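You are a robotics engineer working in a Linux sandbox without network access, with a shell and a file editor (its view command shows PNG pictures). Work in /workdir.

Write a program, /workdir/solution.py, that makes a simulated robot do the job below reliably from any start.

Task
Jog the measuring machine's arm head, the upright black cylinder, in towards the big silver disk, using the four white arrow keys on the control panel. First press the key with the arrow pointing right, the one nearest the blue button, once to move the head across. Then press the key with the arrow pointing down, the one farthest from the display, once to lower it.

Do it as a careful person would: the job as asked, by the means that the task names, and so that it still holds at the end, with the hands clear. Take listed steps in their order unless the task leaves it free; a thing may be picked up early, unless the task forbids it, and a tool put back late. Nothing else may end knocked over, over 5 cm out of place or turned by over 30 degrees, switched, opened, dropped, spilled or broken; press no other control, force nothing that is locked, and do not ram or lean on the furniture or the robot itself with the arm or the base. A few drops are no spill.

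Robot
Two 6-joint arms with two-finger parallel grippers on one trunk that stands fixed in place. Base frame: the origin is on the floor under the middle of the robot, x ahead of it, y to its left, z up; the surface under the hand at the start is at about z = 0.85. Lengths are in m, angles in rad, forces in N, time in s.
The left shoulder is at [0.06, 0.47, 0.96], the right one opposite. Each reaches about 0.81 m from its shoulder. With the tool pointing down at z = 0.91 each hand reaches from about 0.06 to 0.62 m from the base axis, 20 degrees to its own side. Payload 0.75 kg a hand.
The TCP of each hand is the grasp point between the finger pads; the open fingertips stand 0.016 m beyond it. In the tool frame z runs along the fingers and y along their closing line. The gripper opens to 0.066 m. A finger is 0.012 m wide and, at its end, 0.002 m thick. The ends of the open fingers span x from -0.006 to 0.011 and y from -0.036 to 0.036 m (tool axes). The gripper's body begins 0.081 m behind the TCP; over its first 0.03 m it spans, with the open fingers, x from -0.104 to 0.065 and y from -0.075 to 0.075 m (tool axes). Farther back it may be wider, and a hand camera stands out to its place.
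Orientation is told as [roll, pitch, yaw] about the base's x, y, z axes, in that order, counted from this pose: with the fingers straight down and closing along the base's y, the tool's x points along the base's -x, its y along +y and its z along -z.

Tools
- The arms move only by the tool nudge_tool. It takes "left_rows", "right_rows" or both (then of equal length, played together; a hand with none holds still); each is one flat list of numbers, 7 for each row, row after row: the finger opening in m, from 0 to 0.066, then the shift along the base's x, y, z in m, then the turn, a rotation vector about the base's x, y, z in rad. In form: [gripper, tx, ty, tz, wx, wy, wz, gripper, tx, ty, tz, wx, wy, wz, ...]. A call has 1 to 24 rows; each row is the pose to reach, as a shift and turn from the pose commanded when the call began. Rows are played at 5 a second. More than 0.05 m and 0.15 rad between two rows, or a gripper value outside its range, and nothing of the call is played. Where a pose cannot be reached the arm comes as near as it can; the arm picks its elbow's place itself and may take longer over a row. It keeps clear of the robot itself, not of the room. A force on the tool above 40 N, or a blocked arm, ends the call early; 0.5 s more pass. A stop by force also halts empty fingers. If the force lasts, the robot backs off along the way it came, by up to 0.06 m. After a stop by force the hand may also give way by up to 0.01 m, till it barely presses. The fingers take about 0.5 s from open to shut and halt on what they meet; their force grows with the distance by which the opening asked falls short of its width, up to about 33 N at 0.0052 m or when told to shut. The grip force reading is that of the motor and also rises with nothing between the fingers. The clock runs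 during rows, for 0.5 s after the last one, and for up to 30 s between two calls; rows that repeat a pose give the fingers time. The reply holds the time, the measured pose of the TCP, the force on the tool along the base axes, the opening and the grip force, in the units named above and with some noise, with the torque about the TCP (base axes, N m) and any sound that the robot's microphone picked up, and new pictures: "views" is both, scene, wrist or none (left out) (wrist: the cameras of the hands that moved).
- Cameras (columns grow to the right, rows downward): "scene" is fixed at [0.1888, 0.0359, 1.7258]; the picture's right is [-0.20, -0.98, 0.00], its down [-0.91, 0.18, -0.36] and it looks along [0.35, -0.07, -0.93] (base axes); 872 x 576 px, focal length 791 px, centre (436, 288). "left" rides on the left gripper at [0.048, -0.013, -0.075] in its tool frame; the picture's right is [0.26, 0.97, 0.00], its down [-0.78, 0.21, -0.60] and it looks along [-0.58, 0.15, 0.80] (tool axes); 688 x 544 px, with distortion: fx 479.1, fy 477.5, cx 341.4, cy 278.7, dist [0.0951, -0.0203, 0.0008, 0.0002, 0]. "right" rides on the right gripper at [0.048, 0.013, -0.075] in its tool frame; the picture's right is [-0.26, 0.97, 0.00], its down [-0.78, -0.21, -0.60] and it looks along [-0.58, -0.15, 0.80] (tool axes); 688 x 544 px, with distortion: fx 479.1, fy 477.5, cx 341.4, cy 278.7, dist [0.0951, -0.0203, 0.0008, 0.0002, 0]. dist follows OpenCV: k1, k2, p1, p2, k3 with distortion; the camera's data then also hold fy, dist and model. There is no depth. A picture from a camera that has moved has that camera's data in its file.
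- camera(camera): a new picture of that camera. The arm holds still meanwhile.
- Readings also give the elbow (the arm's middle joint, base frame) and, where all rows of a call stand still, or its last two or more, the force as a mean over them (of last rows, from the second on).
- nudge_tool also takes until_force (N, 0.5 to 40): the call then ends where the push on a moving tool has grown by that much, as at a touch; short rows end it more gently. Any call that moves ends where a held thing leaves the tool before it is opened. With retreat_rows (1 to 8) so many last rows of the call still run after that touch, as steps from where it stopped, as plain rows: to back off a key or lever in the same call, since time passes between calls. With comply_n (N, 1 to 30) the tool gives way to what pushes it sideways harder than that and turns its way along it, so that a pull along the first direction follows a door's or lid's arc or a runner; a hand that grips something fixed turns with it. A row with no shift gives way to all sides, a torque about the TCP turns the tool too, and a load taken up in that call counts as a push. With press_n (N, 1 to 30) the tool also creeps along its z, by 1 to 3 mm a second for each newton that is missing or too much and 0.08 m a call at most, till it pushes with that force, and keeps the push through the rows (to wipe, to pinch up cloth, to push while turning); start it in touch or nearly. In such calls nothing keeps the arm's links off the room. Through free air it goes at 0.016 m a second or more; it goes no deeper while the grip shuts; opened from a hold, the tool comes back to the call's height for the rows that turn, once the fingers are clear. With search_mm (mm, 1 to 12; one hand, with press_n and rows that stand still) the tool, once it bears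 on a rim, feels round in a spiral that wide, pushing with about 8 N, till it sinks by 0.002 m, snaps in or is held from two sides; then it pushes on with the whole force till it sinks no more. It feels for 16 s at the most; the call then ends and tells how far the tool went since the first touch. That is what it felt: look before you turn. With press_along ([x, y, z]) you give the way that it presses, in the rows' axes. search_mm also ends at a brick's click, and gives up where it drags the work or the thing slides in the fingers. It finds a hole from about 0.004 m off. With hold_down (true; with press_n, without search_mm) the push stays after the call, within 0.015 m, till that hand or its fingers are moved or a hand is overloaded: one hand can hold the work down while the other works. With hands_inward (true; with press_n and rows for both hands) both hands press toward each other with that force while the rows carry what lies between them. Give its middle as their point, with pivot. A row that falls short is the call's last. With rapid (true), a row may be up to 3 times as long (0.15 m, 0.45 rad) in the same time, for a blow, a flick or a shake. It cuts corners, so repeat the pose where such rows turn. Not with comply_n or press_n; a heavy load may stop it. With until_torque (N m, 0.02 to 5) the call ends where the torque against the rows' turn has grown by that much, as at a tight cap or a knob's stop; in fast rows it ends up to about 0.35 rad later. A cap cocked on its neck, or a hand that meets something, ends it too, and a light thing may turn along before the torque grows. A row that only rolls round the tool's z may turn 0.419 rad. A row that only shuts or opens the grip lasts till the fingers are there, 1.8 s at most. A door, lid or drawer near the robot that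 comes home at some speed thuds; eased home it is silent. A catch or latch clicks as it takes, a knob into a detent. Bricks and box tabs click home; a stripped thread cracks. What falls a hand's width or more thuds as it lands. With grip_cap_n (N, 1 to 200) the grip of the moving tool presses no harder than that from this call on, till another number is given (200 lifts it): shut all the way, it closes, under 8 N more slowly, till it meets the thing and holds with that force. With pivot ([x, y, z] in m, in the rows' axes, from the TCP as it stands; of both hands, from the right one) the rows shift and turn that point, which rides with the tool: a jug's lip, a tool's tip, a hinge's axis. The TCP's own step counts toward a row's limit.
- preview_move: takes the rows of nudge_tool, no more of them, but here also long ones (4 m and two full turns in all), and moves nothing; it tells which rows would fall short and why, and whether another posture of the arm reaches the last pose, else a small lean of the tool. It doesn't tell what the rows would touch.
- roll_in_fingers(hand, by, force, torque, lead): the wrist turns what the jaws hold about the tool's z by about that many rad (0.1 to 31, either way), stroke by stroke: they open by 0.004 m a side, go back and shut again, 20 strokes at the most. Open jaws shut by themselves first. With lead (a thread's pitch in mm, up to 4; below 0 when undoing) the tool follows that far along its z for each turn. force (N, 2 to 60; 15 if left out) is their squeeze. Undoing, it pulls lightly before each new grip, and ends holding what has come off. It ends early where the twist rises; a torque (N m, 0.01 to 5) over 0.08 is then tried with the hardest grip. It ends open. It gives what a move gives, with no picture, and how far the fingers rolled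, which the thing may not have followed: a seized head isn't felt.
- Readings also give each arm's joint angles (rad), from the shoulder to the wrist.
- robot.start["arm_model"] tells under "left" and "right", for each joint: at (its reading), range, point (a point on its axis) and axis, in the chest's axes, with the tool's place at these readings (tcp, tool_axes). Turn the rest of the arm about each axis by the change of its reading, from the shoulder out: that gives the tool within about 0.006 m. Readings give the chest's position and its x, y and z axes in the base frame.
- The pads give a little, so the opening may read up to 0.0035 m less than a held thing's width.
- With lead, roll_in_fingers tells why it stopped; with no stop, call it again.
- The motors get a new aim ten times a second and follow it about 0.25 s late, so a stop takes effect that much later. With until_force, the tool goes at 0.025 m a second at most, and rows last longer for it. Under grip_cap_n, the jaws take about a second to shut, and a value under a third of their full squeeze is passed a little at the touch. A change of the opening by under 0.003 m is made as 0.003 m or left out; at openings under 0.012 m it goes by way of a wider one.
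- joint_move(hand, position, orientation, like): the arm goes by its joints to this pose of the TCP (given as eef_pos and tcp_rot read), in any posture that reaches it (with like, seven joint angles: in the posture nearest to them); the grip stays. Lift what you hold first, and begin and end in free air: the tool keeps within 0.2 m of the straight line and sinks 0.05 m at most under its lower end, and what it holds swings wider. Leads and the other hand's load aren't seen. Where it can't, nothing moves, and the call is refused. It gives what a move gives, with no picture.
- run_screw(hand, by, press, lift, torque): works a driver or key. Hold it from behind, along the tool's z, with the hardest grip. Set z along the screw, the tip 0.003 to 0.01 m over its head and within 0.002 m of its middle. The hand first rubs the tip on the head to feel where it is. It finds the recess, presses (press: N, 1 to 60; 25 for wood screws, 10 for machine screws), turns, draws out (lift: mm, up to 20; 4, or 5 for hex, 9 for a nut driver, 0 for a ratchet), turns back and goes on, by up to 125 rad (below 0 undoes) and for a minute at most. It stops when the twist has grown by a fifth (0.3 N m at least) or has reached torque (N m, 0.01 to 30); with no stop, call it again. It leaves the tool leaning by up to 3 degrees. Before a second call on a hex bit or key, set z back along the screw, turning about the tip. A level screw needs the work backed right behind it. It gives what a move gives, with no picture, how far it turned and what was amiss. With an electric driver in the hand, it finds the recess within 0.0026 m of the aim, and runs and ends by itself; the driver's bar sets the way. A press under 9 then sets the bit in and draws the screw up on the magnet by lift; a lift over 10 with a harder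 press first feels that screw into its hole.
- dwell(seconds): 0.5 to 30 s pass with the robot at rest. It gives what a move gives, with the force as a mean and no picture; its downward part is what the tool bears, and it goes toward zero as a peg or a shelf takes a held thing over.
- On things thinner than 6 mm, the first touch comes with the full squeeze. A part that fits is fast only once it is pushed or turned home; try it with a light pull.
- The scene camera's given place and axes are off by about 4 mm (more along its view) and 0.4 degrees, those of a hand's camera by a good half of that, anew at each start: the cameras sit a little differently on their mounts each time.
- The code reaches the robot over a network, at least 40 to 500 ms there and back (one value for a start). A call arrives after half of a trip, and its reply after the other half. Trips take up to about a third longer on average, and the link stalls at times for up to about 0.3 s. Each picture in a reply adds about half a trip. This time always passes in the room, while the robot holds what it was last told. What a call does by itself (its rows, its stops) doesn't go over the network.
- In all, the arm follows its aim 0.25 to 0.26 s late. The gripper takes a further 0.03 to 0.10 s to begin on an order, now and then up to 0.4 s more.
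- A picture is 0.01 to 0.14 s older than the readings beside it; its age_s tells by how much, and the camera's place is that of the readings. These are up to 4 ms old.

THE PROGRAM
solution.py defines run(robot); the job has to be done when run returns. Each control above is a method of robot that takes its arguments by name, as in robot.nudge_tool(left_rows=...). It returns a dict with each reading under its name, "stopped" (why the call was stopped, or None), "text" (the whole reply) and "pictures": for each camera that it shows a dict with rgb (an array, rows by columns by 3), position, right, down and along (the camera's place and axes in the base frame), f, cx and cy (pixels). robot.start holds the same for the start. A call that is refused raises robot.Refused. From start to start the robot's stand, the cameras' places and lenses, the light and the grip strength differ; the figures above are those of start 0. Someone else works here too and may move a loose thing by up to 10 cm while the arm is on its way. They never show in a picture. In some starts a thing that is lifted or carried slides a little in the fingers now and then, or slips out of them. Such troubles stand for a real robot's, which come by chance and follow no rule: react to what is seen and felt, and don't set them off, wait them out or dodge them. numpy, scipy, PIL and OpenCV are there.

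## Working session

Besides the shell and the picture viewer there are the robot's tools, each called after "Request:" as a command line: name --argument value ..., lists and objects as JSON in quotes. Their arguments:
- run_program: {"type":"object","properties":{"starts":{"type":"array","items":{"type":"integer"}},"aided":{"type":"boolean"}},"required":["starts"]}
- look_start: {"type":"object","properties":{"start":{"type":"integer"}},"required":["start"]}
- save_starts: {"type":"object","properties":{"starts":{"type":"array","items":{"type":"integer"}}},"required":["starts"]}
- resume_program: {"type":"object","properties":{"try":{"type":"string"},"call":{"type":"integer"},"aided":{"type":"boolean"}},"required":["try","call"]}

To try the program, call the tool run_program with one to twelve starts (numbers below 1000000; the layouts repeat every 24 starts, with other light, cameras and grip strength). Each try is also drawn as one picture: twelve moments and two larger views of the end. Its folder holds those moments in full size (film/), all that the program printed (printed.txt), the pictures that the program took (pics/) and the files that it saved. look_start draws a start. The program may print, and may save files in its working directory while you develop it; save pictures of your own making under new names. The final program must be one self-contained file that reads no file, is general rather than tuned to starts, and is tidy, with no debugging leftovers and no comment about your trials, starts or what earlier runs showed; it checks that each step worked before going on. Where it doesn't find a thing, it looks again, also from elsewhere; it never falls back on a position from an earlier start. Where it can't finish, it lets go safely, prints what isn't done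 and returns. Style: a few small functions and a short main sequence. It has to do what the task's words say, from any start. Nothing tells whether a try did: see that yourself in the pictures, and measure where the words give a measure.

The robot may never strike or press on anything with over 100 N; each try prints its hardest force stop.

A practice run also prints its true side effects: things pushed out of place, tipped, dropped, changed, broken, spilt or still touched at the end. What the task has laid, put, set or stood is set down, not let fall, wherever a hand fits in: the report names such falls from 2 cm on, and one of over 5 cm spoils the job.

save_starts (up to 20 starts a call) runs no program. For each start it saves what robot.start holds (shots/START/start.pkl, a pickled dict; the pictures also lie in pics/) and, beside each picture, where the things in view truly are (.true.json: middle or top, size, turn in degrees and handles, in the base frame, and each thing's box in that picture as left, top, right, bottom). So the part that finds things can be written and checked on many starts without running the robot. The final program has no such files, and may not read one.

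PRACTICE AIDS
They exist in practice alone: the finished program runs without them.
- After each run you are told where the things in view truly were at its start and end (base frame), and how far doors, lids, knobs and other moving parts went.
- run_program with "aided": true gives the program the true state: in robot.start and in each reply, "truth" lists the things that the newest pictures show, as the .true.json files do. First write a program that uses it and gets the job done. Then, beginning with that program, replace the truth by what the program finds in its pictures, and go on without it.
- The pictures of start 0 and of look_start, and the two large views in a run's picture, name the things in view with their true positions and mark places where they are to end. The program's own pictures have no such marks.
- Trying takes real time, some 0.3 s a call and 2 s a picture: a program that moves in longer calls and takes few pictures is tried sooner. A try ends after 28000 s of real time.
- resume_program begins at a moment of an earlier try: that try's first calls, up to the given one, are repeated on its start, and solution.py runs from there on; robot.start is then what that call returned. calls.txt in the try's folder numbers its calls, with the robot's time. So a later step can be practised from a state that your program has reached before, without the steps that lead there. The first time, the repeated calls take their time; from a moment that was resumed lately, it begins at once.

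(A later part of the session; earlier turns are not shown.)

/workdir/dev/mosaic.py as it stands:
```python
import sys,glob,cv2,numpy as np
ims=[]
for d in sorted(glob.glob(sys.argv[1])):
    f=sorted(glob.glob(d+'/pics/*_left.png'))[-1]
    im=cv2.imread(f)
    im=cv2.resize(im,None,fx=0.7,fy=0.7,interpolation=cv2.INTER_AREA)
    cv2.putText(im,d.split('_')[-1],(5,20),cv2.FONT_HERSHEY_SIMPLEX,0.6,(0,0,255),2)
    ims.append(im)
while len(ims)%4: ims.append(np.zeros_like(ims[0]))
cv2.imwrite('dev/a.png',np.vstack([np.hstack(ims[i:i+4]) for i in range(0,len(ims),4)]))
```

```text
truly, at the start (base frame, m): jog right key middle [0.522, -0.022, 0.885], slid to -0.0 (shut 0.0, open 0.002); jog down key middle [0.504, 0.014, 0.885], slid to -0.0 (shut 0.0, open 0.002); home key middle [0.518, -0.085, 0.885], slid to -0.0 (shut 0.0, open 0.002); zero key middle [0.518, -0.135, 0.885], slid to -0.0 (shut 0.0, open 0.002); jog left key middle [0.522, 0.05, 0.885], slid to -0.0 (shut 0.0, open 0.002); speed dial middle [0.537, 0.112, 0.89], turned to 60.0 degrees (shut 0.0, open 120.0); measure key middle [0.518, -0.185, 0.885], slid to -0.0 (shut 0.0, open 0.002); axis dial middle [0.537, 0.208, 0.89], turned to 0.0 degrees (shut 0.0, open 120.0); scan key middle [0.518, -0.235, 0.885], slid to -0.0 (shut 0.0, open 0.002); jog up key middle [0.543, 0.014, 0.885], slid to -0.0 (shut 0.0, open 0.002); emergency stop middle [0.597, -0.228, 0.905], slid to -0.0 (shut 0.0, open 0.006); mains switch middle [0.607, 0.205, 0.89], turned to 90.0 degrees (shut 0.0, open 90.0)
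truly, at the end (base frame, m): jog right key middle [0.522, -0.022, 0.885], slid to -0.0 (shut 0.0, open 0.002); jog down key middle [0.504, 0.014, 0.885], slid to -0.0 (shut 0.0, open 0.002); axis dial middle [0.537, 0.208, 0.89], turned to 0.0 degrees (shut 0.0, open 120.0); speed dial middle [0.537, 0.112, 0.89], turned to 60.0 degrees (shut 0.0, open 120.0); scan key middle [0.518, -0.235, 0.885], slid to -0.0 (shut 0.0, open 0.002); jog left key middle [0.522, 0.05, 0.885], slid to -0.0 (shut 0.0, open 0.002); measure key middle [0.518, -0.185, 0.885], slid to -0.0 (shut 0.0, open 0.002); jog up key middle [0.543, 0.014, 0.885], slid to -0.0 (shut 0.0, open 0.002); alumina sample middle [0.527, -0.389, 0.859], turned -90.0 degrees; zero key middle [0.518, -0.135, 0.885], slid to -0.0 (shut 0.0, open 0.002); mains switch middle [0.607, 0.205, 0.89], turned to 90.0 degrees (shut 0.0, open 90.0); graphite sample middle [0.527, -0.451, 0.86], turned -90.0 degrees; emergency stop middle [0.597, -0.228, 0.905], slid to -0.0 (shut 0.0, open 0.006); home key middle [0.518, -0.085, 0.885], slid to -0.0 (shut 0.0, open 0.002); sample tray middle [0.558, -0.42, 0.854], turned -90.0 degrees; steel sample middle [0.589, -0.358, 0.858], turned -90.0 degrees
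truly, parts that move: jog right key slides from 0 (shut) to 2 (open) mm: -0 at the start, -0 to -0 on the way, -0 at the end; jog down key slides from 0 (shut) to 2 (open) mm: -0 at the start, -0 to -0 on the way, -0 at the end; home key slides from 0 (shut) to 2 (open) mm: -0 at the start, -0 to -0 on the way, -0 at the end; zero key slides from 0 (shut) to 2 (open) mm: -0 at the start, -0 to -0 on the way, -0 at the end; jog left key slides from 0 (shut) to 2 (open) mm: -0 at the start, -0 to -0 on the way, -0 at the end; speed dial turns from 0 (shut) to 120 (open) degrees: 60 at the start, 60 to 60 on the way, 60 at the end; measure key slides from 0 (shut) to 2 (open) mm: -0 at the start, -0 to -0 on the way, -0 at the end; axis dial turns from 0 (shut) to 120 (open) degrees: 0 at the start, 0 to 0 on the way, 0 at the end
Pressed the right key (clicks heard: 1); the X counter moved.
Pressed the down key (clicks heard: 1); the Z counter moved.

start 40054: the program ran to its end; ended at 51 s after 21 calls; force stops 0; side effects: none; picture: runs/021_start40054/film.png
truly, at the start (base frame, m): jog right key middle [0.522, 0.028, 0.885], slid to -0.0 (shut 0.0, open 0.002); jog down key middle [0.504, 0.064, 0.885], slid to -0.0 (shut 0.0, open 0.002); speed dial middle [0.537, 0.162, 0.89], turned to 60.0 degrees (shut 0.0, open 120.0); jog left key middle [0.522, 0.1, 0.885], slid to -0.0 (shut 0.0, open 0.002); axis dial middle [0.537, 0.258, 0.89], turned to 0.0 degrees (shut 0.0, open 120.0); zero key middle [0.518, -0.085, 0.885], slid to -0.0 (shut 0.0, open 0.002); measure key middle [0.518, -0.135, 0.885], slid to -0.0 (shut 0.0, open 0.002); home key middle [0.518, -0.035, 0.885], slid to -0.0 (shut 0.0, open 0.002); scan key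 middle [0.518, -0.185, 0.885], slid to -0.0 (shut 0.0, open 0.002); jog up key middle [0.543, 0.064, 0.885], slid to -0.0 (shut 0.0, open 0.002); mains switch middle [0.607, 0.255, 0.89], turned to 90.0 degrees (shut 0.0, open 90.0); emergency stop middle [0.597, -0.178, 0.905], slid to -0.0 (shut 0.0, open 0.006); alumina sample middle [0.527, -0.339, 0.859], turned -90.0 degrees
truly, at the end (base frame, m): jog right key middle [0.522, 0.028, 0.885], slid to -0.0 (shut 0.0, open 0.002); jog down key middle [0.504, 0.064, 0.885], slid to -0.0 (shut 0.0, open 0.002); speed dial middle [0.537, 0.162, 0.89], turned to 60.0 degrees (shut 0.0, open 120.0); jog left key middle [0.522, 0.1, 0.885], slid to -0.0 (shut 0.0, open 0.002); axis dial middle [0.537, 0.258, 0.89], turned to 0.0 degrees (shut 0.0, open 120.0); scan key middle [0.518, -0.185, 0.885], slid to -0.0 (shut 0.0, open 0.002); jog up key middle [0.543, 0.064, 0.885], slid to -0.0 (shut 0.0, open 0.002); alumina sample middle [0.527, -0.339, 0.859], turned -90.0 degrees; graphite sample middle [0.527, -0.401, 0.86], turned -90.0 degrees; measure key middle [0.518, -0.135, 0.885], slid to -0.0 (shut 0.0, open 0.002); home key middle [0.518, -0.035, 0.885], slid to -0.0 (shut 0.0, open 0.002); sample tray middle [0.558, -0.37, 0.854], turned -90.0 degrees; mains switch middle [0.607, 0.255, 0.89], turned to 90.0 degrees (shut 0.0, open 90.0); zero key middle [0.518, -0.085, 0.885], slid to -0.0 (shut 0.0, open 0.002); emergency stop middle [0.597, -0.178, 0.905], slid to -0.0 (shut 0.0, open 0.006); steel sample middle [0.589, -0.308, 0.858], turned -90.0 degrees
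truly, parts that move: jog right key slides from 0 (shut) to 2 (open) mm: -0 at the start, -0 to -0 on the way, -0 at the end; jog down key slides from 0 (shut) to 2 (open) mm: -0 at the start, -0 to -0 on the way, -0 at the end; speed dial turns from 0 (shut) to 120 (open) degrees: 60 at the start, 60 to 60 on the way, 60 at the end; jog left key slides from 0 (shut) to 2 (open) mm: -0 at the start, -0 to -0 on the way, -0 at the end; axis dial turns from 0 (shut) to 120 (open) degrees: 0 at the start, 0 to 0 on the way, 0 at the end; zero key slides from 0 (shut) to 2 (open) mm: -0 at the start, -0 to -0 on the way, -0 at the end; measure key slides from 0 (shut) to 2 (open) mm: -0 at the start, -0 to -0 on the way, -0 at the end; home key slides from 0 (shut) to 2 (open) mm: -0 at the start, -0 to -0 on the way, -0 at the end
Pressed the right key (clicks heard: 1); the X counter moved.
Pressed the down key (clicks heard: 1); the Z counter moved.
```

```bash
cd /workdir; python dev/mosaic.py 'runs/021_*'; cat runs/021_start763/calls.txt | cut -c1-220
```

```text
1 2.6 s nudge_tool
2 4.2 s nudge_tool
3 4.6 s camera
4 7.7 s nudge_tool
5 10.6 s nudge_tool
6 12.2 s nudge_tool
7 13.6 s nudge_tool
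8 15.1 s nudge_tool
9 18.6 s nudge_tool
10 21.1 s nudge_tool
11 22.6 s nudge_tool
12 25.3 s nudge_tool
13 26.8 s nudge_tool
14 28.2 s nudge_tool
15 29.8 s nudge_tool
16 31.2 s nudge_tool
17 32.8 s nudge_tool
18 36.3 s nudge_tool
19 38.6 s nudge_tool
20 41.5 s nudge_tool
```

View /workdir/dev/a.png

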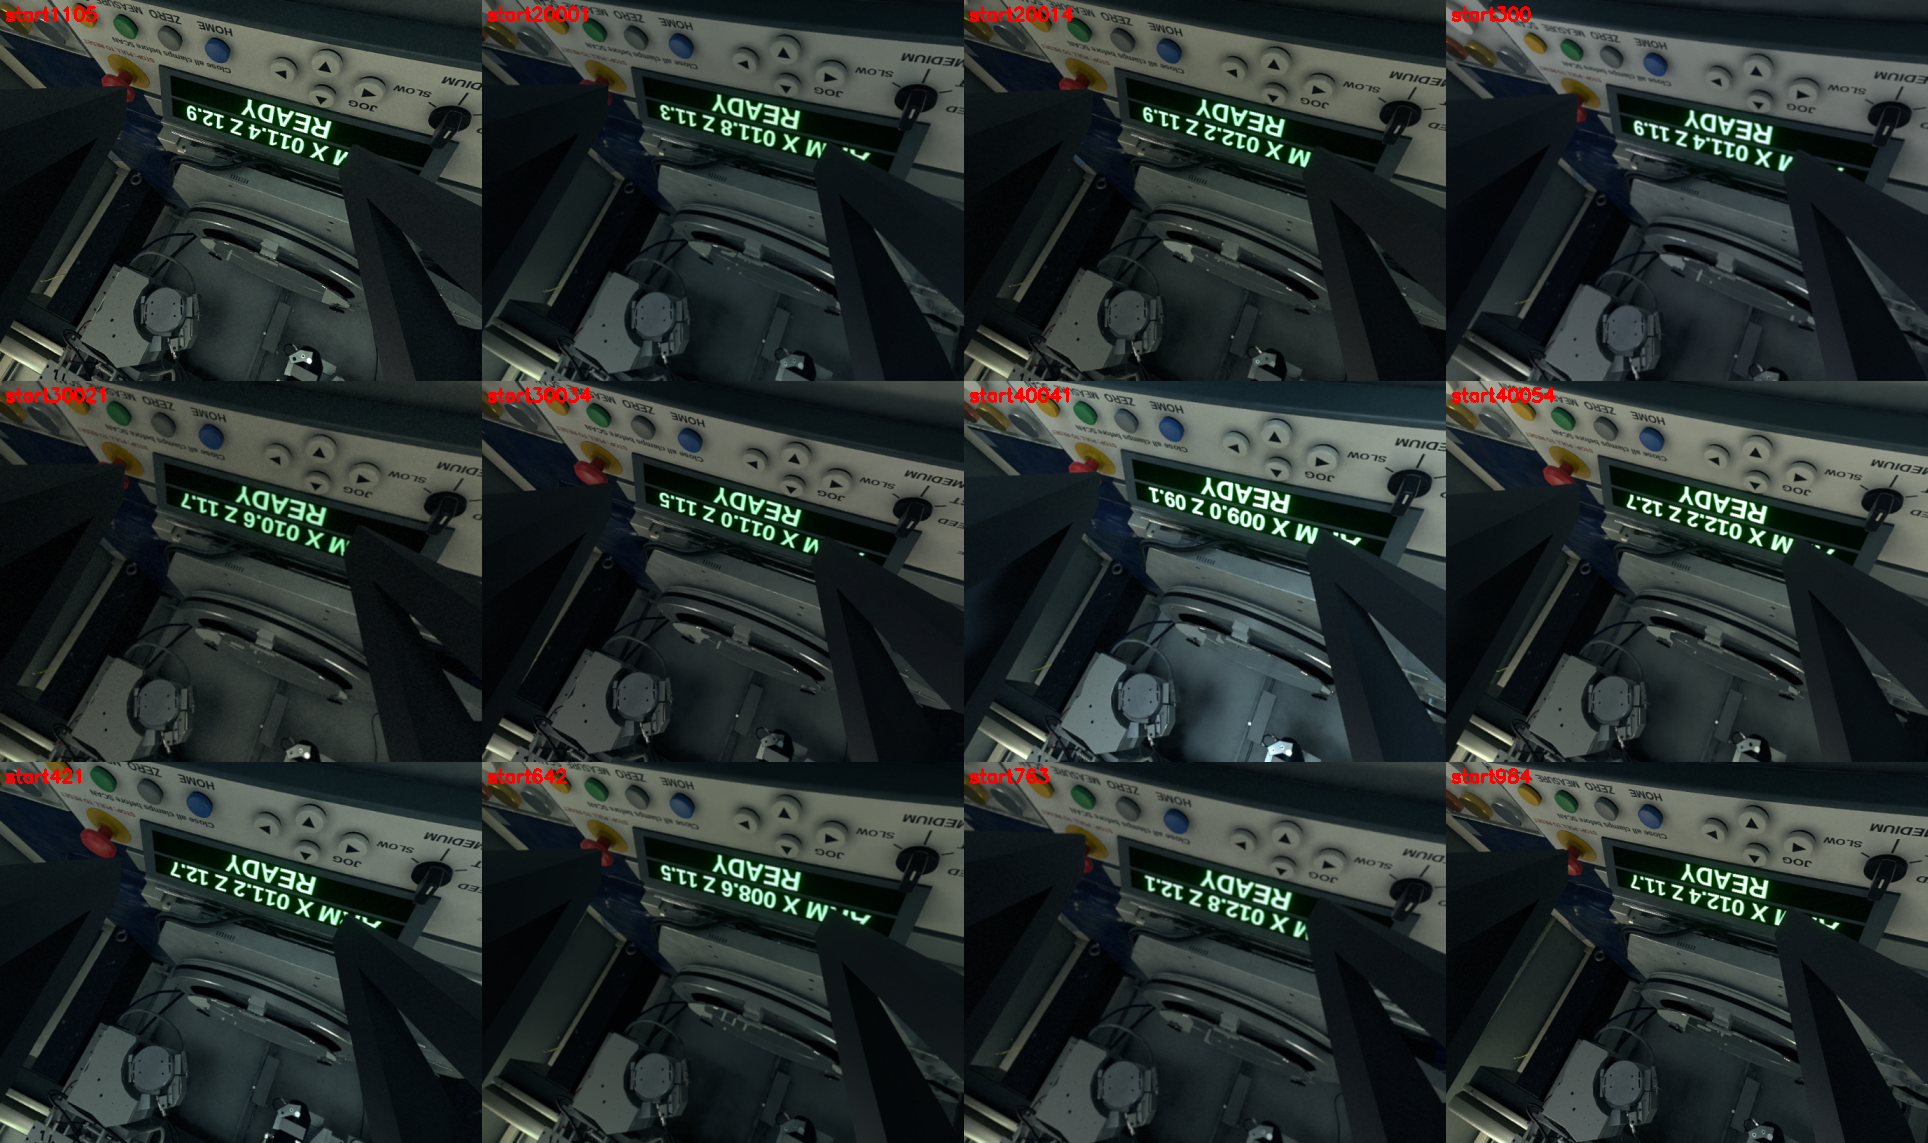

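View /workdir/runs/021_start763/film.png

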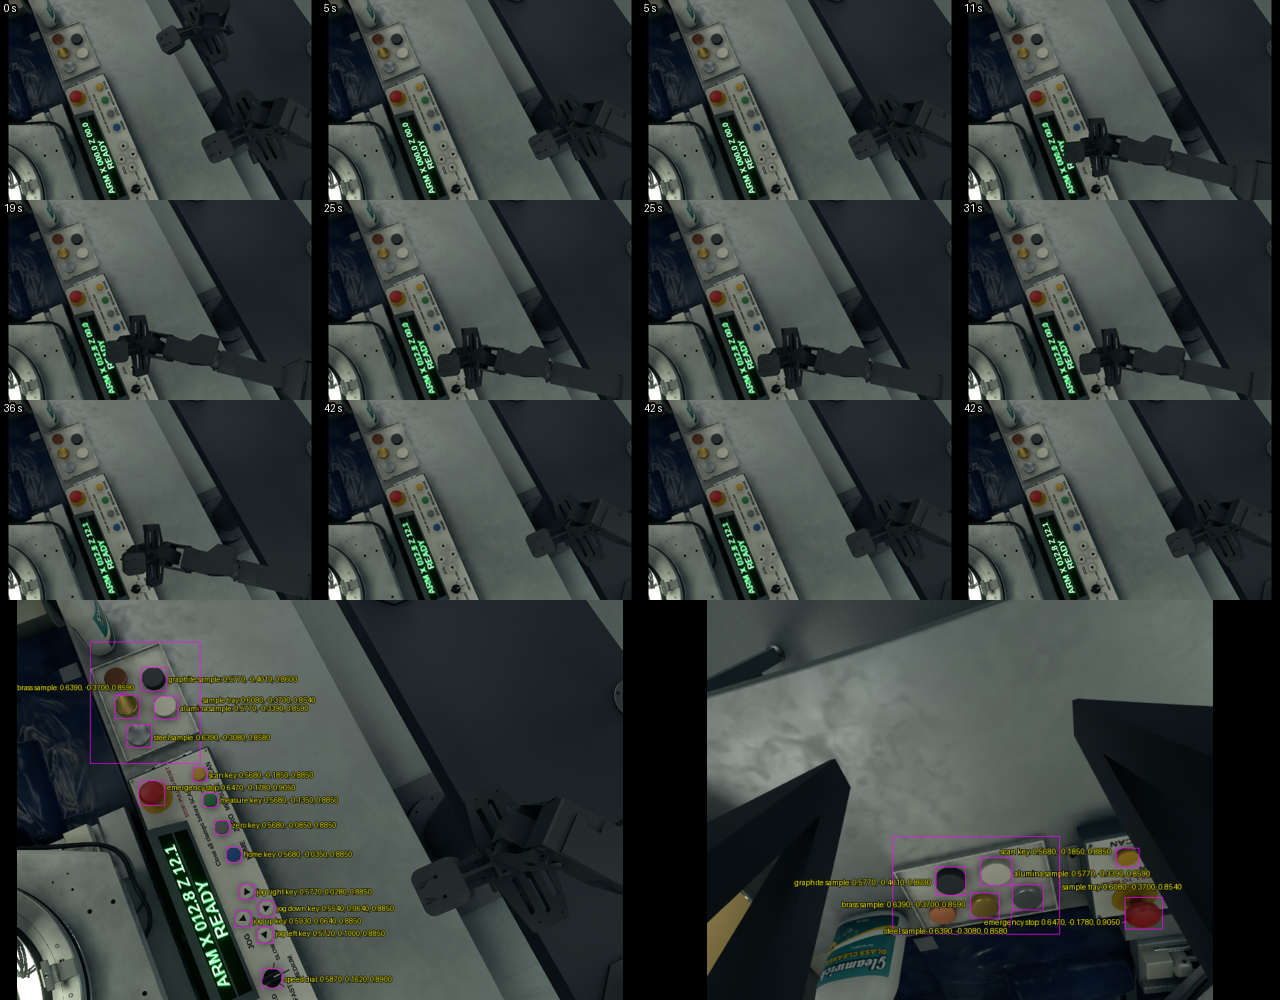

